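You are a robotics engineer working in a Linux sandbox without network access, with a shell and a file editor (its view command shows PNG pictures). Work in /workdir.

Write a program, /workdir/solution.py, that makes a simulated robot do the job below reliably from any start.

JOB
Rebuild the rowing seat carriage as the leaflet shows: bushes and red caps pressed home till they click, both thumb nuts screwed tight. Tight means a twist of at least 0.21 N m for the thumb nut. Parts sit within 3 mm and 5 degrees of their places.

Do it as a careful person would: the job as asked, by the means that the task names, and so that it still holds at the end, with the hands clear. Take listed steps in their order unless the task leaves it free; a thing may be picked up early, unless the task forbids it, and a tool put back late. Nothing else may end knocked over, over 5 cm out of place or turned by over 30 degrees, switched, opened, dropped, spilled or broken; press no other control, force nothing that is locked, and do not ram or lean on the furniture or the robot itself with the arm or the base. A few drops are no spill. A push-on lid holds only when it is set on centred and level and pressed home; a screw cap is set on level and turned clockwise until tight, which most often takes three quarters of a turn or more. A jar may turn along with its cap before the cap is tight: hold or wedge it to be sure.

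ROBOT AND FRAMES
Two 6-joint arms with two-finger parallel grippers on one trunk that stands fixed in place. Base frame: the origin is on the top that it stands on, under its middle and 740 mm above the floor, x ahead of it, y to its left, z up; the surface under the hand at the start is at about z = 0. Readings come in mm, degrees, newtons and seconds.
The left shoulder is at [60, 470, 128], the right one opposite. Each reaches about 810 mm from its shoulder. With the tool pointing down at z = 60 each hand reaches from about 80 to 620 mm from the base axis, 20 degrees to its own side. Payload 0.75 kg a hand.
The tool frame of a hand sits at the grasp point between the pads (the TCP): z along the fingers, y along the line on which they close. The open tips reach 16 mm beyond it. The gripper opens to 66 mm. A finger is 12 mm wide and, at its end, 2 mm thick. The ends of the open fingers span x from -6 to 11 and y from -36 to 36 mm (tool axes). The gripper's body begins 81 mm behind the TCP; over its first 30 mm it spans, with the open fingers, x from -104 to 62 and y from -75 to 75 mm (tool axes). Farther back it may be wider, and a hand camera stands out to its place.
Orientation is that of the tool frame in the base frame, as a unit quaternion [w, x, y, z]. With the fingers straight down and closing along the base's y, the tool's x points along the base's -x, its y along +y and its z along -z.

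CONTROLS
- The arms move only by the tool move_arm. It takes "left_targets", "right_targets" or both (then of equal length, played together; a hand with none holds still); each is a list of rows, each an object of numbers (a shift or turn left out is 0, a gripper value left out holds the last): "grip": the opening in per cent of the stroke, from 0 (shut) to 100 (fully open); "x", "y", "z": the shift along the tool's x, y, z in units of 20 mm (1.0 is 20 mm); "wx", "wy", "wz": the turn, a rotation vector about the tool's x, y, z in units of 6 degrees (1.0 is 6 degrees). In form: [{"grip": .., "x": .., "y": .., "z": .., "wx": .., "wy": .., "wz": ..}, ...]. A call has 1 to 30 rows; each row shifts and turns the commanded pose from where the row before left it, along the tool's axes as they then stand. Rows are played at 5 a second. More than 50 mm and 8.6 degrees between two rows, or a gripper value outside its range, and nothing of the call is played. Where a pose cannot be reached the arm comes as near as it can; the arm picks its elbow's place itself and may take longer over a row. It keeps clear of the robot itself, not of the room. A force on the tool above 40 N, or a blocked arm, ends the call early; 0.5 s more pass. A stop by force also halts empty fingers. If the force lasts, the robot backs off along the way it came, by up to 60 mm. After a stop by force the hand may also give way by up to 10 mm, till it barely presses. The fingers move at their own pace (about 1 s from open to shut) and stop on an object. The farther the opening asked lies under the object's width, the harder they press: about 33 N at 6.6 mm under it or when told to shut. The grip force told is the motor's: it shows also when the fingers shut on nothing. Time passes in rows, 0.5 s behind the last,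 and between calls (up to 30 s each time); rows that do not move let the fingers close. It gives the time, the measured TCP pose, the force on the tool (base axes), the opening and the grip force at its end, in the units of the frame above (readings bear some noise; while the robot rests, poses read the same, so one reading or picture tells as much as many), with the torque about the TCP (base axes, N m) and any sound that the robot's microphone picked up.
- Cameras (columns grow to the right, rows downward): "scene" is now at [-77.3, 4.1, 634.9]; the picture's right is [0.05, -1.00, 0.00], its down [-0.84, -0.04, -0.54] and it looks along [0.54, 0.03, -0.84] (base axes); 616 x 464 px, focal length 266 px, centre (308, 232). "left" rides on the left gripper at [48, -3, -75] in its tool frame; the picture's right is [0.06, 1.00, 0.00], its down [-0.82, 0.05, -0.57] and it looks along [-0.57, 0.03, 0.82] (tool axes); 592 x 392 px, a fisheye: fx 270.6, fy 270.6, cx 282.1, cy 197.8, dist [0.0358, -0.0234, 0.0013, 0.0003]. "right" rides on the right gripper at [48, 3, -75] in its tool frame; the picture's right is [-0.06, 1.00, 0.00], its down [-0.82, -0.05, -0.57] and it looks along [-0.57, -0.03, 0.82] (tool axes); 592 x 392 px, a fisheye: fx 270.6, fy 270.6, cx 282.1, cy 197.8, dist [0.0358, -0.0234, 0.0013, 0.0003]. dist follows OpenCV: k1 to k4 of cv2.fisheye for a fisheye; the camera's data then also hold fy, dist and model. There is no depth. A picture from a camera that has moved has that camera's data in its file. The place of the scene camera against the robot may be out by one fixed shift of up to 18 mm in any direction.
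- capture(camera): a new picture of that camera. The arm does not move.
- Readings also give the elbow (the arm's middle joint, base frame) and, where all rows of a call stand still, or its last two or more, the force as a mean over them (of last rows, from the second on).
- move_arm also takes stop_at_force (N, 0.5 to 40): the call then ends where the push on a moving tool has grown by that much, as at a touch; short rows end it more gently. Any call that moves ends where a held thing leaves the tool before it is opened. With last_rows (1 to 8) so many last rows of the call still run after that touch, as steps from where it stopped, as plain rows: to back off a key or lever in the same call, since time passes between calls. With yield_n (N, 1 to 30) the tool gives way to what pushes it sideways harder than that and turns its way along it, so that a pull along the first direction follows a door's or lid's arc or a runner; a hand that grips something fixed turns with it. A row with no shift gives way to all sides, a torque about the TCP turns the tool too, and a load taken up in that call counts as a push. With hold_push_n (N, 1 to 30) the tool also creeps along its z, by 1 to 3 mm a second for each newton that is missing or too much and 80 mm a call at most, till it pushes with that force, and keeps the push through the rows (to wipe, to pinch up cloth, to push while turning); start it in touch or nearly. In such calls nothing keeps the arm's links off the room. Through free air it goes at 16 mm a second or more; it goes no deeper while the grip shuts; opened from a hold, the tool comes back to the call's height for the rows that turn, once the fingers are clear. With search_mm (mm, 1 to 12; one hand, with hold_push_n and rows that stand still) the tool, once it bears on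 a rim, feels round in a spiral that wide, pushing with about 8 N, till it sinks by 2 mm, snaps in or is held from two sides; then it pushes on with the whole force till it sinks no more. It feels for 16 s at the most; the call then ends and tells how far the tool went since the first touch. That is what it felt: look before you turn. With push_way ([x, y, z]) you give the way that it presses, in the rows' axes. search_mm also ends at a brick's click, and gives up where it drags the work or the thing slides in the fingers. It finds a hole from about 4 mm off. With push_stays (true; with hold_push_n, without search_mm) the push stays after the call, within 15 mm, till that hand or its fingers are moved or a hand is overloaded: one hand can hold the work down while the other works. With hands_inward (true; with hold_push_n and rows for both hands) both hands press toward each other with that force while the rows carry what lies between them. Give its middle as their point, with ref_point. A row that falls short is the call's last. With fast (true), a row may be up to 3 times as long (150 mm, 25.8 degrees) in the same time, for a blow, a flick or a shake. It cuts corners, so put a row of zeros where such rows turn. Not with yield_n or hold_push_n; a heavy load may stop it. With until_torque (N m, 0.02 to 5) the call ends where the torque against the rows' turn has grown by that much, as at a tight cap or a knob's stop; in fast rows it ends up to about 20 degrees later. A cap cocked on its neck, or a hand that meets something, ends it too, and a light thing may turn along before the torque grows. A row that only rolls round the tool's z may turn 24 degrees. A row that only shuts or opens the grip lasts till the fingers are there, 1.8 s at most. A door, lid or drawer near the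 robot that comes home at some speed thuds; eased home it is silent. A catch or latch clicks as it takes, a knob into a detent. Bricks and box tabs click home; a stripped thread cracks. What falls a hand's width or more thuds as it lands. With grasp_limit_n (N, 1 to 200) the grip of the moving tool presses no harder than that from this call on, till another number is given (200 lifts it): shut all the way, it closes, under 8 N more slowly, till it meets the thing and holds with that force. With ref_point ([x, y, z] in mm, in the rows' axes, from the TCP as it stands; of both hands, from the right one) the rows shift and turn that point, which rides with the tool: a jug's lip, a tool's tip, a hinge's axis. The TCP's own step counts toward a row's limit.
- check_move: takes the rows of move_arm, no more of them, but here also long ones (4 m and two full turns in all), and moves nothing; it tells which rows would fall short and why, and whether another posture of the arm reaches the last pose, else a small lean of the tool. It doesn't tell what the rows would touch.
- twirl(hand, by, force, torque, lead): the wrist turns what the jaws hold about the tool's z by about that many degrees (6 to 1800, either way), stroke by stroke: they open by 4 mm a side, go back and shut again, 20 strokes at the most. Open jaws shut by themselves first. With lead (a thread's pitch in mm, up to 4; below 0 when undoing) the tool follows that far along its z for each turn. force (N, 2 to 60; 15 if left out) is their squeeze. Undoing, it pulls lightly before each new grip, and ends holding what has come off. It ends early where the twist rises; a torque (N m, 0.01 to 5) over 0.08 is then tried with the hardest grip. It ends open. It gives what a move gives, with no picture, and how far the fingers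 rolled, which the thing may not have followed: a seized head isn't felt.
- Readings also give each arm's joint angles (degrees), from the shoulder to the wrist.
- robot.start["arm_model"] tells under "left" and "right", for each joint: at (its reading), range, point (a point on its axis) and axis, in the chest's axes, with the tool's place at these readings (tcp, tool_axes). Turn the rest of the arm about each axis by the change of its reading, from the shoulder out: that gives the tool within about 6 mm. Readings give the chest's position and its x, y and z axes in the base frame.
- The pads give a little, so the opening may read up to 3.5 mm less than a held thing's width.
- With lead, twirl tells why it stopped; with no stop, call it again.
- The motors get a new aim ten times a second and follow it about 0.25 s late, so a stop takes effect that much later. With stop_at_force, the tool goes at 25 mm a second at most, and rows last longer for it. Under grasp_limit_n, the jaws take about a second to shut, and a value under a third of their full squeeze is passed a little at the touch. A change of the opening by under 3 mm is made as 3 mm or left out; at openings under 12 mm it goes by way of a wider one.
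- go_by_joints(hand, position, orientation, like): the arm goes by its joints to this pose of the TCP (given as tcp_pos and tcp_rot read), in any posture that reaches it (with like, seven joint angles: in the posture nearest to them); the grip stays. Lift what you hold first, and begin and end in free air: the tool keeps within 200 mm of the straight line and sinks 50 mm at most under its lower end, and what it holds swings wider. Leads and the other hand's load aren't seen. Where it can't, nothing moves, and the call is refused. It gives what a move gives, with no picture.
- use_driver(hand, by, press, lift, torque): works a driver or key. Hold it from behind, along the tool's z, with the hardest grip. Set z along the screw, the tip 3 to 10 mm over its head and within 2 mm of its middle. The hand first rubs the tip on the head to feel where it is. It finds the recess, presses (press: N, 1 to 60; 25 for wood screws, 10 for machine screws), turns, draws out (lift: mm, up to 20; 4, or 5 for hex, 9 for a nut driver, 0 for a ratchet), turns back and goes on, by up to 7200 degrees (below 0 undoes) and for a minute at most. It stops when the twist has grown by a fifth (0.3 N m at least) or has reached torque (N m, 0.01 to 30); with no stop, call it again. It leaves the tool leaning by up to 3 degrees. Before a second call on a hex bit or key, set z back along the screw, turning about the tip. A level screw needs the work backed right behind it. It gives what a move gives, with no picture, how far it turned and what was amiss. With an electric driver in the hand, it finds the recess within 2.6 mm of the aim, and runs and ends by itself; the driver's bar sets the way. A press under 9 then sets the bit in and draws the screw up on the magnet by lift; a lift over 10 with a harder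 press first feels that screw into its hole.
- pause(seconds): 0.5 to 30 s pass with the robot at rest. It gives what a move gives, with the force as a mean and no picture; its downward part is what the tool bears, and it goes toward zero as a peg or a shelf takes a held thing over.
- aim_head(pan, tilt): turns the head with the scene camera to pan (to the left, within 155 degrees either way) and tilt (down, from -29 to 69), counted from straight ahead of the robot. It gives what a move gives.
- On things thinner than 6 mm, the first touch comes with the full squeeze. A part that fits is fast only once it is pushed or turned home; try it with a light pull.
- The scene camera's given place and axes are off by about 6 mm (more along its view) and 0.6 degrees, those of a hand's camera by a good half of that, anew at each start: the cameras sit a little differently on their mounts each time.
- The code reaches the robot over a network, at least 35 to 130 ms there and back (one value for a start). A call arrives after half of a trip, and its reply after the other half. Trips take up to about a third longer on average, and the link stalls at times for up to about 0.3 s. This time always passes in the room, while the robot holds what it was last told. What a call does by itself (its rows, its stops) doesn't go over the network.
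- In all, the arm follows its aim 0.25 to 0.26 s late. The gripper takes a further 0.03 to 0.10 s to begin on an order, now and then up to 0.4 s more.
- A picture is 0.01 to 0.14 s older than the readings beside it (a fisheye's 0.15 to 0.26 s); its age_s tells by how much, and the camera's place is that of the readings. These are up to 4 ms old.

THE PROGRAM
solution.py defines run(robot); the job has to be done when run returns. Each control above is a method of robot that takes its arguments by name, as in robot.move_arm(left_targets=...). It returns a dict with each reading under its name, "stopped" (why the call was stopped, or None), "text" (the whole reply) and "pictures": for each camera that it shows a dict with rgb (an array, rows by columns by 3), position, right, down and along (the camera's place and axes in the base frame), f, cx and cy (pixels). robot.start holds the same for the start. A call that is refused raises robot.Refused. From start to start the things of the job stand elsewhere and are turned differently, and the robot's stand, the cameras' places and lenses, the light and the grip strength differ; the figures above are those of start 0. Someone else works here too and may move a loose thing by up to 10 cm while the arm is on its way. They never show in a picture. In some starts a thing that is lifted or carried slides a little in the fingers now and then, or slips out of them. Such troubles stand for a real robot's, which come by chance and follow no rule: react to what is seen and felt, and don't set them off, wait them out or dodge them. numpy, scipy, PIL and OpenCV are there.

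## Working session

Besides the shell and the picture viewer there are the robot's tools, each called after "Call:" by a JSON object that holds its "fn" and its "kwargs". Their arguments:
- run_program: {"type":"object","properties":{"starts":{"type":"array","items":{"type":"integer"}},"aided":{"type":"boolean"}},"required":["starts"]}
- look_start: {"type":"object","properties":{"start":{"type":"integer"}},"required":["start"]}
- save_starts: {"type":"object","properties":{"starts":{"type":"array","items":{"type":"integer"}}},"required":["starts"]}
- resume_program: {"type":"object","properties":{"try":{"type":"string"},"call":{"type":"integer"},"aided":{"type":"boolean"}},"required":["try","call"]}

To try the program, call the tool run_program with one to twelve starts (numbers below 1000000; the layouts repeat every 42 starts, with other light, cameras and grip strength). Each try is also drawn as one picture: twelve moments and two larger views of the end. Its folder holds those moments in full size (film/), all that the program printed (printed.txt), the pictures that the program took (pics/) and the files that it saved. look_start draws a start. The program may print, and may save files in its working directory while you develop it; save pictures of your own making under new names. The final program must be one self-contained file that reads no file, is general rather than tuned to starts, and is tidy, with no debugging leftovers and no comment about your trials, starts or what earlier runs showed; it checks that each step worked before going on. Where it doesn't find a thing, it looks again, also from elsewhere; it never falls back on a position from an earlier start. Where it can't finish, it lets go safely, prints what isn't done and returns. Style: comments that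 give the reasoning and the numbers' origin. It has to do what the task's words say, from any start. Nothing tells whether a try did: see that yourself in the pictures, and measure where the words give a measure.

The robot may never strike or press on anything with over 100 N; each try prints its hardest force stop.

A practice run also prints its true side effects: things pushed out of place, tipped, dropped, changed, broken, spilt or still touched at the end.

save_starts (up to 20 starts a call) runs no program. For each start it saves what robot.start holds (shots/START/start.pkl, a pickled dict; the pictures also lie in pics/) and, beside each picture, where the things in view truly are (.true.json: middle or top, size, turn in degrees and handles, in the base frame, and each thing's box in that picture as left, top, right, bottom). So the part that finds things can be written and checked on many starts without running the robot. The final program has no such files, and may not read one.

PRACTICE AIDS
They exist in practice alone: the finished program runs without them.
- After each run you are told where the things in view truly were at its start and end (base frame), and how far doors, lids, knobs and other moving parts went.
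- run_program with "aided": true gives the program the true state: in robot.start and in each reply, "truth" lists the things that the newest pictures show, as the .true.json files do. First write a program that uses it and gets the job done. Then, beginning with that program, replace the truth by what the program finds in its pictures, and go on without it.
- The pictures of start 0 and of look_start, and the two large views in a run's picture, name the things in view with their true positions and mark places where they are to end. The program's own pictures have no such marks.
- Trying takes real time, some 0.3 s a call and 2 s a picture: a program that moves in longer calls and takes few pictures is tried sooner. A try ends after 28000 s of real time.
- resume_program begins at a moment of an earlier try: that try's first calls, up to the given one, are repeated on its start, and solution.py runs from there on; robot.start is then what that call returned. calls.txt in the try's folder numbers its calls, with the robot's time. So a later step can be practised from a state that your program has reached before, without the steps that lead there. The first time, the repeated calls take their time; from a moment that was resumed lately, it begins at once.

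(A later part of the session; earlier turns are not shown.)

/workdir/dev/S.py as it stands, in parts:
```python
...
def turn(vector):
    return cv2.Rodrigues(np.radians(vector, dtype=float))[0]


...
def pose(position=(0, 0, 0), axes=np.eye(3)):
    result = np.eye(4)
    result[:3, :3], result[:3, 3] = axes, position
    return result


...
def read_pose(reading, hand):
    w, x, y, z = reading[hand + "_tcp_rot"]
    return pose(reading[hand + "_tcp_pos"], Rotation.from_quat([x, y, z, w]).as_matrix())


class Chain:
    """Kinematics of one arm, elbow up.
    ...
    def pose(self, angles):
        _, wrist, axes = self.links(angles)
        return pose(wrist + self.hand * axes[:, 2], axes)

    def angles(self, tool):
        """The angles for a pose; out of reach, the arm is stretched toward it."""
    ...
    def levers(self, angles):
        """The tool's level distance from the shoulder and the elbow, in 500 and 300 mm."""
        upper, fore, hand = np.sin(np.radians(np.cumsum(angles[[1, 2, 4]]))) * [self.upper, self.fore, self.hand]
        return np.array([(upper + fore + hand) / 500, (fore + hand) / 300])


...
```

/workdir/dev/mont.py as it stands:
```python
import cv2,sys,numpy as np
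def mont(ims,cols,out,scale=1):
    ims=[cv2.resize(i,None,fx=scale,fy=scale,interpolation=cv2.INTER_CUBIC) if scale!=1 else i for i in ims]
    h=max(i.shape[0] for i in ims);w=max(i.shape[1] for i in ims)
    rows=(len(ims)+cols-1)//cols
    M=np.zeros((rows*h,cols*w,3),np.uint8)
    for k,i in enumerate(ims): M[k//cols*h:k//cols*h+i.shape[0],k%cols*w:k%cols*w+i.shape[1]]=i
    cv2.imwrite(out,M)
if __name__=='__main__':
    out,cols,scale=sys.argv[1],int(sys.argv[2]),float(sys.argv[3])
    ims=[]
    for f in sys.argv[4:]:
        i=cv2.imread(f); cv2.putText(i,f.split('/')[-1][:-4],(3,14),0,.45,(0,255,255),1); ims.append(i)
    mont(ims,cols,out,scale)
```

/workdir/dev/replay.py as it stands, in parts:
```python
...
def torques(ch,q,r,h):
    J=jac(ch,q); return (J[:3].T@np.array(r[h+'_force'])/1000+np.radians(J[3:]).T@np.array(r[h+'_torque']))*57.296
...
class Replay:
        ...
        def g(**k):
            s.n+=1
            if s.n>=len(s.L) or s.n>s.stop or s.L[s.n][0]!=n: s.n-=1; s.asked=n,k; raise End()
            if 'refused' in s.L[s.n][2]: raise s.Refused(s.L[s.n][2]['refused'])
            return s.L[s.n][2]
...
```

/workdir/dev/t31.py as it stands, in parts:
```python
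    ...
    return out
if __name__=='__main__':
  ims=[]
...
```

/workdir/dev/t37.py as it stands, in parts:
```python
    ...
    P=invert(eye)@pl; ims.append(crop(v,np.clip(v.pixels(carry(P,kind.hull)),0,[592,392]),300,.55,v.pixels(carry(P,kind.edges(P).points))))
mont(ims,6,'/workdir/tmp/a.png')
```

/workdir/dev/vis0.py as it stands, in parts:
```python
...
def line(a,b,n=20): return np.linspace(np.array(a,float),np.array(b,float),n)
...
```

```bash
cd /workdir/dev; cat > t40.py <<'E'
from replay import *
import pickle
D=pickle.load(open('/workdir/tmp/moves016.pkl','rb'))
rows=[]
for run,L in D.items():
  for h in('right','left'):
    ch=Chain(L[0][2],h); cmd=None; prev=None
    for i,(n,k,r) in enumerate(L):
        if 'refused' in r: continue
        mine=k.get('hand')==h or h+'_targets' in k
        if not mine: continue
        q=ch.angles(read_pose(r,h)); path=[]
        if n=='go_by_joints':
            w,x,y,z=k['orientation']; cmd=pose(k['position'],Rotation.from_quat([x,y,z,w]).as_matrix()); age=0; path=[cmd]
        elif n=='move_arm' and cmd is not None:
            for row in k[h+'_targets']:
                cmd=cmd@pose([20*row.get(a,0) for a in 'xyz'],turn([6*row.get(a,0) for a in('wx','wy','wz')])); path.append(cmd)
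            age+=1
        if r['stopped'] or n=='twirl' or 'hold_push_n' in k or 'as near as' in r['text']: cmd=None
        rows.append(dict(run=run,h=h,i=i,n=n,q=q,qc=None if cmd is None else ch.angles(cmd),tau=torques(ch,q,r,h),lev=ch.levers(q),age=age,stop=r['stopped'],k=k,w=r[h+'_width'],g=r[h+'_grip_force'],prev=prev,path=[ch.angles(p) for p in path],F=np.array(r[h+'_force'])))
        prev=q
pickle.dump(rows,open('/workdir/tmp/rows016.pkl','wb'))
E
python3 t40.py; cat > t41.py <<'E'
from replay import *
import pickle
from PIL import Image
R=pickle.load(open('/workdir/tmp/rows016.pkl','rb'))
def plot(x,y,c,xr,yr,title,S=400):
    im=np.full((S,S+180,3),255,np.uint8)
    px=((x-xr[0])/(xr[1]-xr[0])*(S+180)).astype(int); py=(S-(y-yr[0])/(yr[1]-yr[0])*S).astype(int)
    cv2.line(im,(0,int(S+yr[0]/(yr[1]-yr[0])*S)),(S+180,int(S+yr[0]/(yr[1]-yr[0])*S)),(200,200,200)); 
    col=cv2.applyColorMap((np.arange(256)).astype(np.uint8)[None],cv2.COLORMAP_TURBO)[0]
    for a,b,k in zip(px,py,c): cv2.circle(im,(int(a),int(b)),1,col[int(np.clip(k,0,1)*255)].tolist(),-1)
    cv2.putText(im,f"{title} x{xr} y{yr}",(3,14),0,.45,(0,0,0),1); return im
if __name__=='__main__':
  from mont import mont
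  G=[r for r in R if r['qc'] is not None and r['h']=='right' and r['q'][2]>20]
  e=np.array([r['q']-r['qc'] for r in G]); t=np.array([r['tau'] for r in G]); lev=np.array([r['lev'] for r in G]); run=np.array([int(r['run'][9:]) for r in G]); ims=[]
  for j in range(6):
    A=np.c_[t[:,j],np.ones(len(G)),lev]; w=np.ones(len(G))
    for _ in range(8): c=np.linalg.lstsq(A*w[:,None],e[:,j]*w,rcond=None)[0]; res=e[:,j]-A@c; w=1/(1+(res/.3)**2)
    print(j,c,1.5*np.median(abs(res)),e[:,j].std())
    m=np.percentile(abs(t[:,j]),99.5).round(1)
    ims.append(plot(t[:,j],e[:,j]-A[:,1:]@c[1:],run/9,(-m,m),(-2,2),f'j{j}'))
  mont(ims,3,'/workdir/tmp/a.png')
E
python3 t41.py
```

```text
0 [ 0.25  1.29  0.21 -1.24] 0.553871998451702 17.16833943063062
1 [ 0.1  -0.17  0.31  0.39] 0.48948086215758113 10.833679066831653
2 [ 0.42  0.25  0.51 -0.06] 0.4715676648212633 10.97859317091941
3 [ 0.1  -0.11  0.12  0.03] 0.22023506028337114 21.05971241249222
4 [ 0.15  0.31  0.36 -0.45] 0.3744584419113565 8.080879510751926
5 [ 6.04 -0.53 -0.06  0.49] 0.33213725211012096 17.127866593364367
```

View /workdir/tmp/a.png

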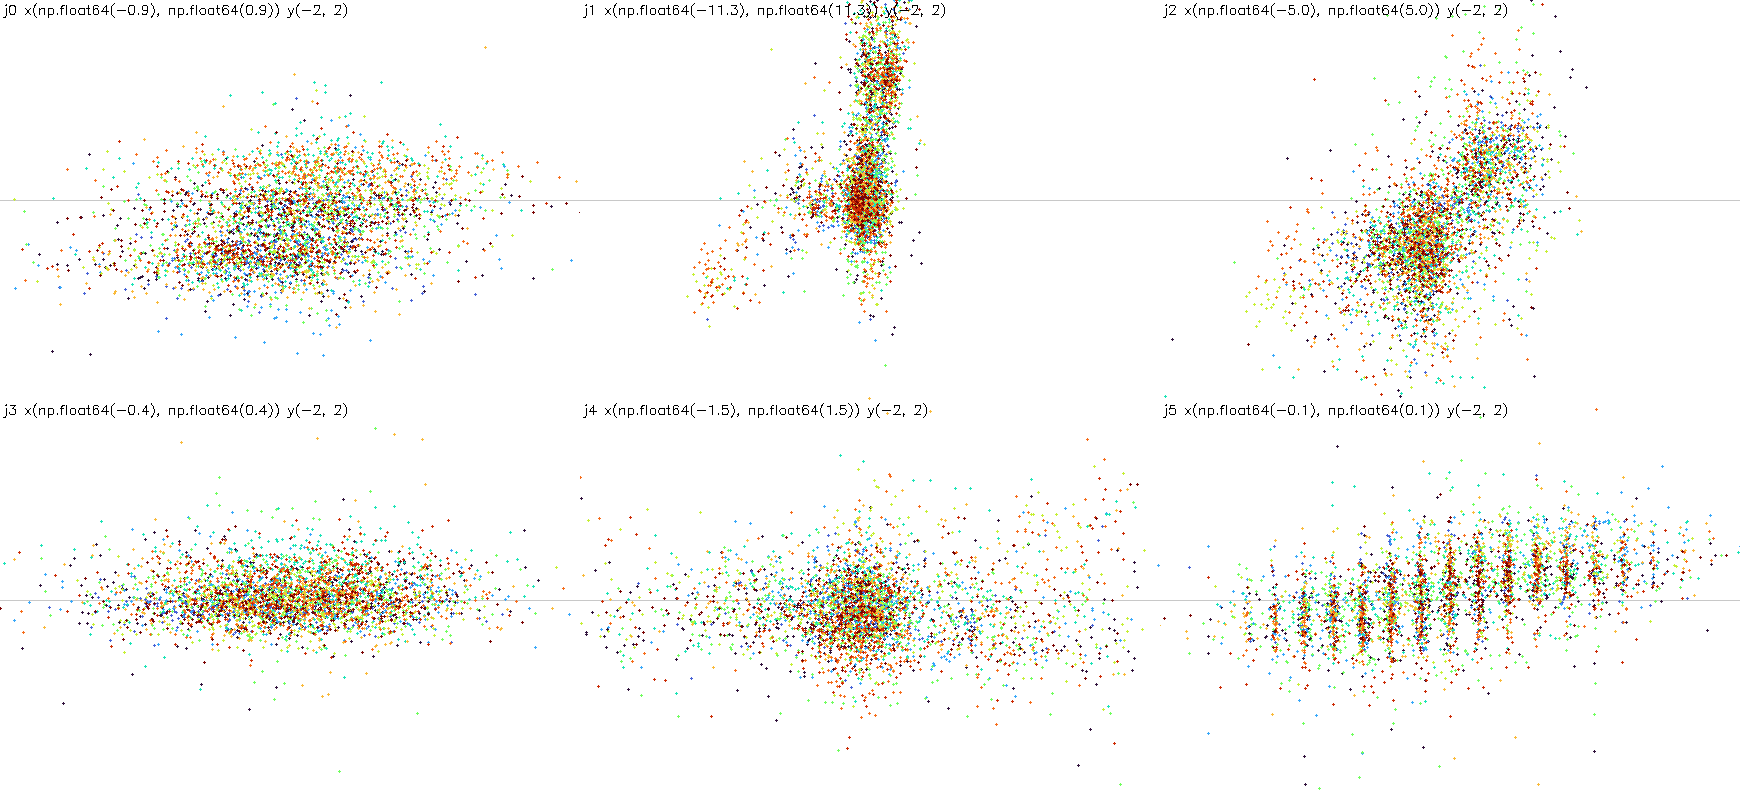

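```bash
cd /workdir/dev; cat > t42.py <<'E'
from replay import *
from t41 import plot
from mont import mont
import pickle
R=pickle.load(open('/workdir/tmp/rows016.pkl','rb'))
G=[r for r in R if r['qc'] is not None and r['h']=='right' and r['q'][2]>12 and r['prev'] is not None and 'stop_at_force' not in r['k'] and r['i']<430 and abs(r['q']-r['qc']).max()<5]
e=np.array([r['q']-r['qc'] for r in G]); lev=np.array([r['lev'] for r in G]); age=np.array([r['age'] for r in G]); run=np.array([int(r['run'][9:]) for r in G]); q=np.array([r['q'] for r in G])
def way(r):
    P=np.array([r['prev']+(r['qc']-r['q'])]+r['path']); w=np.zeros(6)
    for j in range(6):
        d=P[-1,j]-P[::-1,j]; k=np.flatnonzero(abs(d)>2.2)
        if len(k) and (d[:k[0]]*np.sign(d[k[0]])>-.03).all(): w[j]=np.sign(d[k[0]])
    return w
W=np.array([way(r) for r in G]); ims=[]
for j,x,xr in((0,q[:,0],(-20,120)),(1,lev[:,0],(0,1.4)),(2,lev[:,1],(0,1.4))):
  for lo,hi in((0,0),(1,3),(4,99)):
    m=(W[:,j]!=0)&(age>=lo)&(age<=hi); ims.append(plot(x[m],e[m,j],.5+.4*W[m,j],xr,(-1.5,3),f'j{j} age{lo}-{hi}',330))
mont(ims,3,'/workdir/tmp/a.png')
pickle.dump((G,e,lev,age,run,q,W),open('/workdir/tmp/g.pkl','wb'))
E
python3 t42.py
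```

```text
(no output)
```

View /workdir/tmp/a.png

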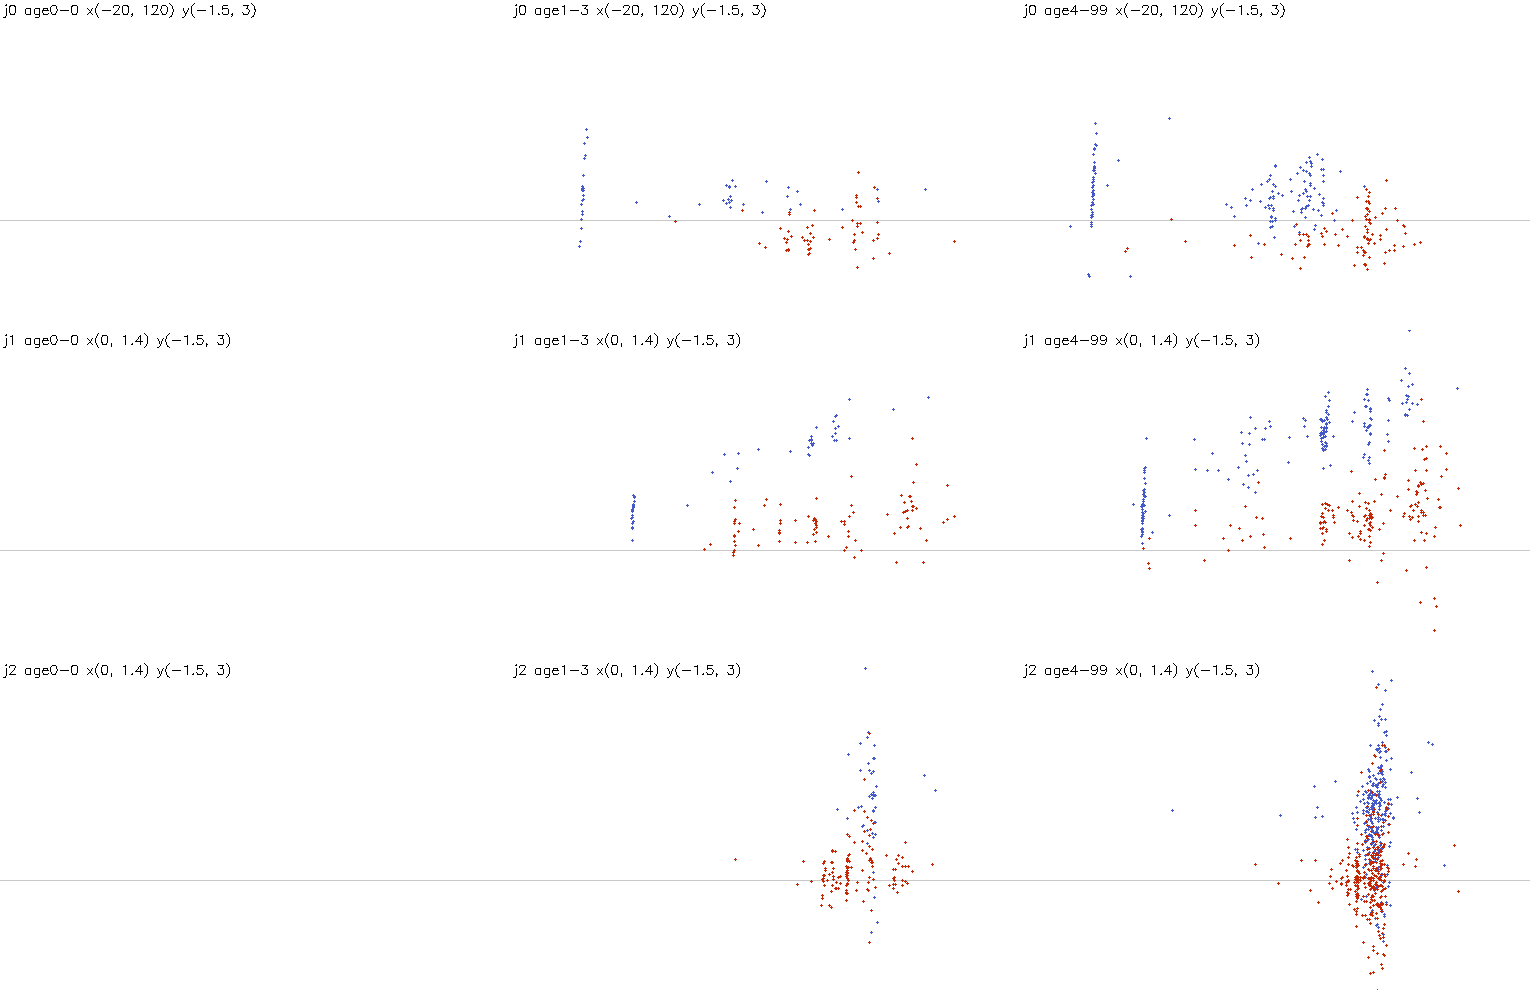

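```bash
cd /workdir/dev; cat > t43.py <<'E'
from replay import *
import pickle,sys
np.set_printoptions(precision=2,suppress=True,linewidth=220)
R=pickle.load(open('/workdir/tmp/rows016.pkl','rb'))
run,a,b=sys.argv[1],int(sys.argv[2]),int(sys.argv[3])
for r in R:
    if r['run']==run and r['h']=='right' and a<=r['i']<=b:
        k=r['k']; n=len(k.get('right_targets',[]))
        print(r['i'],r['n'][:4],n,'S' if 'stop_at_force' in k else ' ','X' if r['stop'] else ' ',r['q'].round(1),'dq',(r['q']-r['prev']).round(1),'e',None if r['qc'] is None else r['q']-r['qc'])
E
python3 t43.py 016_start2 40 135
```

```text
55 move 21     [80.  52.  41.4  1.3 88.  -1. ] dq [ 79.9  72.9 -46.2   1.6 -24.8  -1.1] e [-0.59  0.42  1.26  0.18 -0.17 -0.16]
57 move 5     [80.2 54.5 47.6  1.  79.5 -0.4] dq [ 0.1  2.4  6.2 -0.3 -8.5  0.6] e [-0.35  0.61 -0.04 -0.03  0.2  -0.24]
59 move 4     [80.3 55.4 48.6  1.  77.5 -0.3] dq [ 0.1  1.   1.   0.  -1.9  0.1] e [-0.35  0.47  0.03  0.18  0.18 -0.16]
60 move 5 S   [80.2 56.5 49.3  1.1 76.  -0.4] dq [-0.   1.   0.7  0.1 -1.5 -0.1] e [-0.39  0.64 -0.3   0.25  0.64  0.35]
61 move 1     [79.9 56.5 49.5  0.7 75.7 -0.5] dq [-0.3 -0.   0.2 -0.4 -0.3 -0.1] e [-0.73  0.63 -0.1  -0.16  0.34  0.27]
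62 move 4     [80.2 55.7 47.1  1.  79.7 -0.6] dq [ 0.3 -0.8 -2.4  0.3  4.  -0.2] e [-0.39  2.31  0.77  0.17  0.27  0.1 ]
64 move 12     [ 55.   20.1  85.2   0.6  76.3 -40.1] dq [-25.2 -35.6  38.1  -0.5  -3.4 -39.5] e [ 0.12  1.8   0.05  0.08 -0.09  0.38]
66 move 4     [ 55.4  21.6  86.3   0.5  74.1 -39.9] dq [ 0.4  1.5  1.1 -0.  -2.1  0.2] e [-0.42  0.52 -0.06  0.11  0.3  -0.3 ]
67 move 19 S X [ 55.4  22.3  88.2   0.6  71.7 -39.9] dq [-0.   0.7  1.9  0.  -2.4 -0. ] e None
68 move 16 S X [ 55.4  22.9  88.6   0.4  71.  -39.7] dq [ 0.1  0.6  0.4 -0.2 -0.7  0.3] e None
69 move 14 S X [ 55.4  23.   89.    0.3  70.2 -39.7] dq [-0.   0.1  0.4 -0.  -0.8 -0. ] e None
70 move 14 S   [ 55.1  27.2  93.8   0.7  60.9 -40.9] dq [-0.3  4.2  4.8  0.3 -9.3 -1.2] e None
71 move 1     [ 55.1  27.2  93.9   0.7  60.9 -40.9] dq [ 0.  0.  0.  0. -0.  0.] e None
72 move 9     [ 55.2  20.1  83.7   0.7  76.9 -41.6] dq [  0.   -7.1 -10.1   0.   16.1  -0.7] e None
74 go_b 0     [ 55.2  20.   83.7   0.7  76.9 -41.6] dq [ 0.  -0.1 -0.1 -0.   0.   0. ] e [-0.21  0.54  0.72 -0.09  0.03 -0.11]
75 move 16     [ -0.1 -20.7  87.8  -0.1 112.4  -0.1] dq [-55.3 -40.7   4.2  -0.8  35.5  41.6] e [ 0.12  0.62  0.13  0.02 -0.14 -0.44]
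92 move 21     [80.9 52.  41.7  1.2 87.6 -0.7] dq [ 81.   72.7 -46.1   1.3 -24.8  -0.6] e [-0.03  0.31  1.59  0.04 -0.5  -0.09]
94 move 4     [80.9 53.1 42.3  0.9 86.2 -0.3] dq [-0.   1.1  0.6 -0.3 -1.3  0.4] e [ 0.57  0.16  0.91 -0.05 -0.36 -0.46]
96 move 4     [80.7 53.4 44.7  1.  83.7 -0.5] dq [-0.2  0.3  2.4  0.1 -2.6 -0.3] e [ 0.44  0.13  0.92  0.16 -0.34  0.22]
97 move 3     [80.6 53.8 43.9  0.9 83.9 -0.2] dq [-0.1  0.4 -0.8 -0.1  0.3  0.4] e [ 0.48  0.38  1.48  0.09 -0.24 -0.32]
98 move 8 S   [80.6 55.1 47.3  0.9 79.5 -0.7] dq [-0.   1.2  3.4 -0.  -4.5 -0.5] e [ 0.45  0.3   0.87 -0.22 -0.26 -0.03]
99 move 1     [80.5 55.  47.4  1.3 79.3 -0.8] dq [-0.1 -0.1  0.2  0.4 -0.1 -0.1] e [ 0.4   0.23  1.02  0.2  -0.39 -0.17]
100 move 4     [80.6 54.5 44.7  1.2 83.4 -0.7] dq [ 0.1 -0.5 -2.7 -0.1  4.1  0.1] e [ 0.47  2.08  1.5   0.12 -0.06 -0.08]
102 move 18     [63.4 44.4 43.6  1.2 94.  86.6] dq [-17.2 -10.1  -1.1  -0.   10.6  87.4] e [ 0.3   2.04  0.48  0.19 -0.05 -0.64]
104 move 4     [63.2 43.9 47.7  1.6 90.  86.5] dq [-0.2 -0.5  4.1  0.3 -4.  -0.1] e [ 0.41  2.05  0.44  0.03 -0.08  0.27]
105 move 3     [63.2 43.7 47.3  1.6 90.2 86.6] dq [-0.  -0.2 -0.5  0.   0.1  0.1] e [ 0.47  2.12  1.04  0.04  0.07 -0.54]
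106 move 17 S   [62.9 45.4 57.5  1.7 77.9 86.1] dq [ -0.3   1.7  10.3   0.1 -12.2  -0.5] e [ 0.19  0.29  0.4   0.17  0.23 -0.14]
107 move 1     [62.9 45.4 57.5  1.8 78.  86.2] dq [ 0.   0.  -0.1  0.1  0.1  0.1] e [ 0.21  0.32  0.34  0.28  0.29 -0.03]
108 move 6     [62.9 43.2 49.9  1.8 87.7 86.2] dq [-0.  -2.2 -7.5 -0.   9.8 -0. ] e [ 0.39  1.76  1.67  0.24 -0.28 -0.07]
110 move 8     [ 54.6  63.4  20.3   1.1  97.2 104.3] dq [ -8.3  20.3 -29.7  -0.7   9.5  18.1] e [ 0.39 -0.66  3.65  0.15 -1.76 -0.59]
112 move 8     [ 54.4  65.1  20.    0.9  96.5 134.1] dq [-0.1  1.7 -0.3 -0.2 -0.7 29.9] e [ 0.43  0.31  1.9   0.09 -0.46 -0.68]
114 move 4     [ 54.4  65.   24.9   1.   92.9 134.4] dq [-0.  -0.1  4.9  0.1 -3.5  0.2] e [ 0.26  0.17  1.19 -0.09 -0.44 -0.58]
115 move 4     [ 54.4  63.9  24.3   1.6  93.1 134.6] dq [ 0.  -1.1 -0.6  0.6  0.2  0.2] e [ 0.28  1.91  1.83  0.28 -0.43 -0.42]
116 move 8 S X [ 54.4  63.7  25.4   1.6  91.9 134.6] dq [-0.  -0.2  1.1 -0.  -1.2  0. ] e None
117 move 8 S   [ 54.4  63.4  29.4   1.5  88.1 134.7] dq [-0.  -0.3  4.  -0.1 -3.8  0.1] e None
118 move 5     [ 54.4  62.1  23.9   1.2  94.1 134.5] dq [ 0.  -1.3 -5.5 -0.3  6.  -0.2] e None
119 go_b 0     [ 54.4  61.9  24.2   1.3  93.8 134.5] dq [-0.  -0.2  0.3  0.1 -0.4 -0. ] e [-0.05  0.95  1.08  0.08 -0.49 -0.11]
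120 move 22     [  0.  -20.8  87.3  -0.  112.9   0.2] dq [ -54.4  -82.7   63.    -1.3   19.1 -134.3] e [ 0.26  0.54 -0.28  0.12  0.18  0.54]
122 move 22     [ 54.2  64.1  19.4   1.   97.9 134.4] dq [ 54.2  84.8 -67.9   1.  -15.  134.2] e [-0.12 -0.17  2.88 -0.09 -1.1  -0.5 ]
124 move 4     [ 54.2  64.3  22.4   1.2  95.4 134.6] dq [ 0.   0.2  3.   0.2 -2.6  0.2] e [-0.11  0.49  1.37 -0.04 -0.58  0.63]
126 move 4     [ 54.2  64.5  21.8   1.1  94.  134.5] dq [ 0.   0.2 -0.7 -0.1 -1.4 -0.1] e [-0.06  0.72  0.72 -0.19  0.35  0.41]
127 move 4     [ 54.3  64.2  25.7   1.3  93.2 134.1] dq [ 0.1 -0.4  3.9  0.2 -0.8 -0.4] e [-0.31  1.64  1.21 -0.05 -0.2   0.09]
128 move 4     [ 54.3  64.3  23.3   1.   93.7 134.7] dq [ 0.   0.1 -2.4 -0.2  0.5  0.6] e [-0.27  1.75  0.83  0.11  0.19 -0.27]
129 move 8 S   [ 54.4  64.4  29.4   0.7  88.4 134.7] dq [ 0.1  0.1  6.  -0.3 -5.3 -0. ] e [-0.21  0.66  0.92 -0.02  0.07  0.59]
130 move 1     [ 54.5  64.4  29.4   0.6  88.4 134.6] dq [ 0.  -0.   0.  -0.1  0.  -0.1] e [-0.16  0.65  0.94 -0.13  0.07  0.49]
131 move 4     [ 54.4  64.6  24.3   0.8  93.3 134.6] dq [-0.   0.2 -5.   0.1  4.9  0. ] e [-0.18  2.37  0.3  -0.01  0.45  0.53]
133 move 28     [ 55.2  19.1  81.4   1.3  80.8 -44.8] dq [   0.8  -45.6   57.1    0.5  -12.5 -179.5] e [-0.11  1.69  0.09 -0.05  0.05  0.45]
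135 move 4     [ 55.2  19.9  83.6   1.4  77.9 -44.9] dq [-0.   0.8  2.2  0.1 -2.9 -0.1] e [ 0.47  0.45 -0.06 -0.21  0.42  0.59]
```

```bash
cd /workdir/dev; cat > t44.py <<'E'
from replay import *
import pickle,sys
np.set_printoptions(precision=1,suppress=True,linewidth=220)
D=pickle.load(open('/workdir/tmp/moves016.pkl','rb')); h='right'
for run,L in D.items():
    ch=Chain(L[0][2],h)
    for i,(n,k,r) in enumerate(L):
        if 'refused' in r: continue
        if ('search_mm' in k or 'limit' in (r.get('stopped') or '')):
            cmd=read_pose(r,h); print(run,i,'search' if 'search_mm' in k else 'limit',r['right_force'],end=' | ')
            for n2,k2,r2 in L[i+1:i+6]:
                if n2=='capture': continue
                if n2!='move_arm' or 'search_mm' in k2 or r2['stopped']: break
                p0=cmd
                for row in k2.get(h+'_targets',[]): cmd=cmd@pose([20*row.get(a,0) for a in 'xyz'],turn([6*row.get(a,0) for a in('wx','wy','wz')]))
                m=read_pose(r2,h); print('dz',round(cmd[2,3]-p0[2,3],1),'e',(ch.angles(m)-ch.angles(cmd))[:3],(m-cmd)[:3,3],end=' | ')
            print()
E
python3 t44.py
```

```text
016_start0 105 search [0.2, 0.5, 4.2] | dz 10.1 e [0.6 0.8 0.5] [-6.  -0.1 -9.8] | dz 0.0 e [0.2 0.8 0.3] [-2.8 -1.3 -9.5] | dz 76.6 e [0.2 1.1 0.3] [ -1.8   0.2 -12.1] | 
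016_start0 162 search [5.9, -0.7, 10.2] | dz 12.4 e [0.2 0.4 1.5] [ -4.1  -3.1 -11.6] | dz 0.0 e [0.8 0.4 1.5] [-10.2   1.3 -11.3] | dz 45.6 e [1.5 1.2 2.3] [-17.7   5.  -23.6] | 
016_start0 219 limit [-1.5, -0.6, 3.6] | dz 47.0 e [-0.   0.6  1. ] [ -1.6  -2.3 -10. ] | dz 0.0 e [-0.1  0.6  0.9] [-1.5 -2.1 -9.5] | 
016_start0 269 search [-1.2, -5.2, 3.0] | dz 1.1 e [ 0.2  0.5 -0.5] [-3.2 -0.7 -1.8] | dz 0.0 e [ 0.2  0.5 -0.5] [-1.2  2.8 -2. ] | dz 112.3 e [0.2 1.7 0.2] [ -2.3   1.4 -15.8] | 
016_start1 69 search [1.7, 12.1, 6.0] | dz -57.2 e [-0.7 -0.6  0.3] [ 1.7 -2.4  2.1] | dz 0.0 e [-1.  -0.5  0.8] [ 0.4 -8.9 -0.5] | dz 106.0 e [-1.8  0.7  1.5] [  1.3 -17.4 -11.5] | 
016_start1 174 limit [-0.6, -0.3, 2.2] | dz 46.5 e [0.  0.5 0.8] [-1.5 -1.4 -6.7] | dz 0.0 e [0.1 0.5 0.7] [-1.3 -1.2 -6.3] | 
016_start2 202 limit [-0.8, -0.8, 1.5] | dz 49.2 e [0.  0.7 0.6] [-1.1 -1.4 -8.3] | dz 0.0 e [0.  0.8 0.5] [-0.9 -1.2 -7.8] | 
016_start3 33 search [0.9, 0.6, 3.6] | dz 6.8 e [-0.  -0.4  0.6] [-2.2 -3.6  0.5] | dz 0.0 e [ 0.  -0.4  1. ] [-1.7 -3.1 -1.5] | dz 106.1 e [-0.3  0.9  0.4] [  1.9  -2.6 -10.2] | 
016_start3 161 search [-0.8, 0.0, 3.9] | dz 2.0 e [0.7 0.1 0.3] [-8.4  2.5 -1.9] | dz 0.0 e [0.8 0.1 0.2] [-8.1  2.5 -1.9] | dz 71.6 e [0.2 0.6 0.8] [-3.1 -0.8 -8.6] | 
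016_start5 108 search [-0.4, -1.8, 2.4] | dz 15.4 e [ 0.  -0.2  1. ] [-5.  -4.1 -3.8] | dz 0.0 e [ 0.1 -0.2  1. ] [-2.2 -1.6 -3.2] | dz 74.1 e [0.1 0.5 1. ] [ -2.1  -1.7 -10.3] | 
016_start5 181 search [1.6, 3.4, 4.0] | dz 12.6 e [-0.2 -0.5  0.5] [-0.1 -2.5  1.9] | 
016_start5 183 search [0.4, 3.0, 5.0] | dz 12.5 e [ 0.5 -0.5  0.8] [-5.7  1.   0.6] | 
016_start5 185 search [1.8, 3.4, 3.3] | dz 53.5 e [-0.   0.4  1.4] [ -1.2  -2.1 -11.1] | 
016_start5 201 search [5.7, 8.6, 7.9] | dz 9.0 e [ 0.5 -0.4  2.4] [-6.3 -0.9 -8.8] | dz 0.0 e [ 0.5 -0.4  2.4] [-7.8 -2.8 -8.3] | dz 36.5 e [0.5 0.3 1.5] [ -8.9  -2.9 -10.4] | 
016_start5 252 search [0.2, 0.6, 4.8] | dz 14.6 e [ 0.6  1.  -0.4] [-2.2  4.2 -5.2] | 
016_start5 254 search [2.5, 11.7, 6.9] | dz 9.8 e [-0.5  0.   1.6] [-1.4 -5.9 -8.5] | dz 0.0 e [-1.6 -0.   1.7] [  3.5 -17.   -8.1] | dz 40.2 e [-1.4  1.2  1.8] [  2.1 -16.5 -17. ] | 
016_start5 261 limit [-1.1, -0.2, 4.6] | dz 47.9 e [-0.   0.6  0.8] [-1.4 -2.1 -8.9] | dz 0.0 e [-0.   0.6  0.7] [-1.3 -2.  -8.4] | 
016_start5 556 search [-0.2, 0.5, 5.0] | 
016_start5 559 search [-0.2, 0.0, 2.1] | dz -5.6 e [ 0.7 -0.3 -0.5] [-4.4  5.   4.8] | dz 0.0 e [ 0.7 -0.2 -0.6] [-4.1  5.2  4.8] | dz 70.6 e [0.3 0.4 1.3] [ -4.8  -1.7 -10.4] | 
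016_start6 231 limit [-1.0, 0.2, 4.6] | dz 50.2 e [0.  1.  0.4] [-0.9 -1.5 -9.3] | dz 0.0 e [0.  1.  0.2] [-0.4 -1.1 -8.1] | 
016_start7 71 search [-0.2, 0.5, 2.6] | dz 4.7 e [ 0.8 -0.1  0.9] [-7.7  0.8 -3.5] | dz 0.0 e [ 0.8 -0.1  0.9] [-7.4  0.9 -3.5] | dz 105.4 e [0.1 0.5 0.9] [-1.5 -1.4 -8.5] | 
016_start7 153 search [-6.7, 2.9, 9.7] | dz 6.5 e [-0.1  0.4  0.7] [-3.1 -3.6 -6. ] | dz 0.0 e [-0.1  0.4  0.7] [-2.8 -3.4 -5.9] | dz 73.2 e [-1.3  1.9  0.8] [  9.4 -10.8 -17.7] | 
016_start7 192 search [1.5, 2.4, 4.0] | dz 12.6 e [ 0.  -0.7  1.4] [-2.7 -3.6 -0.4] | 
016_start7 194 search [0.9, 1.2, 4.8] | dz 10.8 e [ 0.8 -0.3  0.8] [-7.6  3.7 -1.1] | 
016_start7 196 search [2.1, 2.1, 3.6] | dz 56.3 e [-0.1  1.   0.2] [  0.1  -0.9 -10.9] | 
016_start8 201 limit [0.1, -1.6, 2.4] | dz 50.0 e [-0.1  0.7  0.8] [-0.8 -2.3 -9.5] | dz 0.0 e [-0.1  0.6  0.9] [-0.6 -2.1 -9.1] | 
016_start9 85 search [-0.8, 0.8, 3.5] | dz 8.0 e [ 0.1 -0.8  1.3] [-3.4 -3.4  0.7] | dz 0.0 e [ 0.1 -0.9  1.2] [-2.4 -1.2  2.1] | dz 104.8 e [-0.1  0.6  1.1] [ -0.2  -1.2 -11.2] | 
016_start9 148 search [1.5, -0.2, 3.8] | dz 12.0 e [ 0.1  1.2 -0.1] [ -1.8  -1.  -10.2] | dz 0.0 e [ 0.1  1.2 -0.3] [-1.6 -0.8 -9.7] | dz 76.0 e [0.1 1.1 0. ] [ -0.8   0.7 -10.7] | 
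016_start9 231 search [2.2, -0.4, 8.7] | dz 13.5 e [0.3 0.4 1.2] [-4.3 -3.  -9.6] | dz 0.0 e [0.5 0.5 0.9] [-6.2 -1.2 -9.2] | dz 33.3 e [0.5 0.8 1.9] [ -6.3  -1.2 -17. ] | 
016_start9 255 search [-0.8, -0.9, 4.2] | dz 11.5 e [ 0.3 -0.3  0.7] [-4.2 -1.9 -1.4] | 
016_start9 257 search [2.3, 8.5, 7.4] | dz 11.6 e [-0.3 -0.2  1.7] [-3.8 -4.6 -6.8] | dz 0.0 e [-1.1 -0.2  1.7] [  1.3 -12.6  -6.8] | dz 39.5 e [-0.8  1.3  1.4] [  0.8 -10.8 -16.3] | 
```

```bash
cd /workdir; for s in 0 1 2 3 4 5 6 7 8 9; do awk -v s=$s '/STEP/{st=$5" "$6" "$7} /settle/{se=$0} /reach/{re=$0} /search/{sub(/.*first touch:/,"went",$0); sub(/.*settle/,"",se); sub(/.*reach/,"",re); print s,st,"| settle" se,"| reach" substr(re,1,62),"|",$0}' runs/016_start$s/notes.txt; done | sed 's/  */ /g' | cut -c1-220
```

```text
0 2 seat roller | settle [ 0.9 -1.1 0.5 0.2 0.1 0. ] | reach [ 2.4 2.2 -58.6 -1.5 1. 0. ] [-3.2, -4.2, -1.7] row | went [0.2, 0.9, -23.6] [14.2 70.4 36.6]
0 4 bronze bush | settle [ 0.3 0.9 2.5 0.3 -0.2 -0.1] | reach [-0.2 -0.7 -5.6 -0.1 0.3 -0. ] [1.3, 0.0, 0.8] | went [-2.0, -0.2, 0.2] [12.5 70.5 82.1]
0 6 guide roller | settle [-1. -1. 0.6 -0.1 0.1 -0. ] | reach [ 0.2 1.6 -80.8 -0.7 0.3 0. ] [-3.1, -4.3, -1.6] row | went [-0.3, 0.0, -71.5] [-37.5 35.7 31.5]
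1 1 spacer ring | settle [ 0.2 -0. -0.9 0. 0.1 0. ] | reach [ -0.2 -0.7 -62. -0.5 0.5 -0.1] [-0.8, -1.0, -0.3] row | went [-0.4, -3.0, -2.4] [ 14.1 -71.2 84.5]
3 0 spacer ring | settle [-0.1 -0.6 -3.6 -0.4 0.1 -0.1] | reach [ -1. -1.2 -66.4 -2.6 1.4 0.2] [2.2, 2.7, 5.1] row 5 ( | went [-1.6, -3.2, -62.4] [13.5 69.6 30.2]
3 3 seat roller | settle [-0.4 -1.1 0.3 -0.3 -0.2 0. ] | reach [ 1.6 0.5 -57.7 -0.4 0. 0. ] [-1.2, -1.7, -2.4] row | went [-1.0, -0.4, -54.1] [ 10.9 -68.7 36.6]
5 2 seat roller | settle [-0. -0.3 0.2 -0.1 0.2 -0.1] | reach [ 0.9 2. -56.9 -2. 1.2 0.2] [-2.7, -4.5, -2.2] row | went [0.3, -0.3, -31.0] [12.4 71.4 35.6]
5 4 bronze bush | settle [-1.1 -0.1 3.3 0.2 0. 0.1] | reach [ -1.1 -0.5 -10.6 -0.7 0.4 0. ] [0.5, 0.7, 7.3] | went [-2.8, -1.2, -9.8] [12.4 70.5 82.8]
5 4 bronze bush | settle [-1.1 -0.1 3.3 0.2 0. 0.1] | reach [ 0.1 0.4 -15.3 -1.6 0.9 -0.1] [-2.7, -5.9, -1.7] | went [-2.0, -1.1, -8.8] [12.2 72.3 82.8]
5 4 bronze bush | settle [-1.1 -0.1 3.3 0.2 0. 0.1] | reach [ -0.5 0.7 -13.9 -1.8 0.7 0. ] [-3.4, -5.0, -1.7] | went [-2.8, -0.8, -8.6] [12.3 71.8 83. ]
5 4 bronze bush | settle [-0.4 -0.2 -1.1 -0.1 0.2 0. ] | reach [ 0.6 -1.5 -6.1 -0.7 0.2 -0.1] [0.0, 1.1, 2.1] | went [-1.8, -0.1, -1.5] [11.3 71.4 83.1]
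5 5 bronze bush | settle [-0.4 0.6 2.2 0.3 0.1 -0.2] | reach [ 0.4 0.9 -9.4 0. -0.1 0.2] [-0.4, -0.6, 11.2] | went [-0.3, 3.5, -12.9] [ 12.9 -67.3 78.6]
5 5 bronze bush | settle [-0.4 0.6 2.2 0.3 0.1 -0.2] | reach [ 0.3 -2. -6. -1. 0.4 0.2] [1.5, 3.7, -0.7] | went [-0.6, -2.8, 0.6] [ 13.5 -68.9 79.3]
5 8 spacer sleeve | settle [-1.4 -0.3 -4.3 -0.8 0.4 0. ] | reach [ -0.7 4. -63.6 -2. 0.9 -0.1] [-1.2, -2.3, -0.9] row | went [-2.4, 2.1, -6.3] [-37.1 35.8 105.2]
5 8 spacer sleeve | settle [-1.4 -0.3 -4.3 -0.8 0.4 0. ] | reach [ 1.7 1.9 -58. -2.7 1.5 0.1] [-1.3, -1.5, -1.5] row | went [-3.8, 5.9, -46.8] [-40.3 39.2 57.5]
7 1 spacer ring | settle [-0.9 -0.3 -2. -0.1 0.1 0.1] | reach [ -0.8 -0.3 -65.5 -1.3 0.8 -0.1] [-0.2, -0.6, 0.3] row 4 | went [-3.6, 2.1, -62.6] [ 10.9 -66.4 28.7]
7 3 seat roller | settle [-0.1 -0.3 0.3 0. -0.1 0. ] | reach [ 2.3 0.9 -57.1 -0.4 0.3 0.3] [-1.2, -1.1, -1.6] row | went [0.4, -0.7, -0.5] [ 12.8 -67.1 35.1]
7 4 bronze bush | settle [-1.1 -0.2 -1.2 -0.1 -0.1 -0. ] | reach [ -0.6 -1.2 -10.5 -1.1 0.7 -0.3] [0.6, -0.2, 10.8] | went [-2.7, -3.1, -6.9] [11.8 68.6 85.8]
7 4 bronze bush | settle [-1.1 -0.2 -1.2 -0.1 -0.1 -0. ] | reach [ 0.1 -0.3 -16. -1.5 0.9 -0.4] [-4.1, -7.4, -1.8] | went [-1.3, 0.3, -4.8] [12.8 74.8 87.6]
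7 4 bronze bush | settle [-1.1 -0.2 -1.2 -0.1 -0.1 -0. ] | reach [ -2. -3.3 -15.2 -2.2 1.1 0.1] [-2.0, -0.4, -0.3] | went [-1.9, 0.2, -5.6] [13.7 75. 87.2]
9 0 spacer ring | settle [ 0.6 -1. 1.3 0.1 -0.1 -0. ] | reach [ 0.6 0.6 -66.3 -1.9 1. 0.1] [-1.7, -3.2, -1.1] row | went [-1.2, -1.8, -62.3] [13.2 70.3 29.6]
9 2 seat roller | settle [-1.4 0.4 -1.2 0.1 0.1 -0.1] | reach [ -0.4 0.9 -60.1 -1.4 1. -0.1] [-2.4, -4.4, -2.4] row | went [0.1, 0.4, -53.9] [14.4 70.3 37. ]
9 4 bronze bush | settle [ 0.9 -0.5 1.4 0.3 -0.1 -0.4] | reach [ 1. -0.7 -5.9 -0.5 0.1 -0.4] [1.0, 1.3, 1.0] | went [-0.6, -1.8, -4.8] [12.5 69.7 80. ]
9 5 bronze bush | settle [-0.5 -0.6 -0.3 0. -0. 0.1] | reach [-1.2 -2.2 -8.2 -0.6 0.5 0.1] [-1.1, -0.7, 13.9] | went [-3.0, -2.0, -12.6] [ 12.5 -68.9 77.5]
9 5 bronze bush | settle [-0.5 -0.6 -0.3 0. -0. 0.1] | reach [-0.3 -0.7 -5.7 -0.6 0.5 0.1] [-3.8, -3.2, -2.1] | went [-1.5, -1.9, -2.9] [ 12.2 -69.2 77.4]
```

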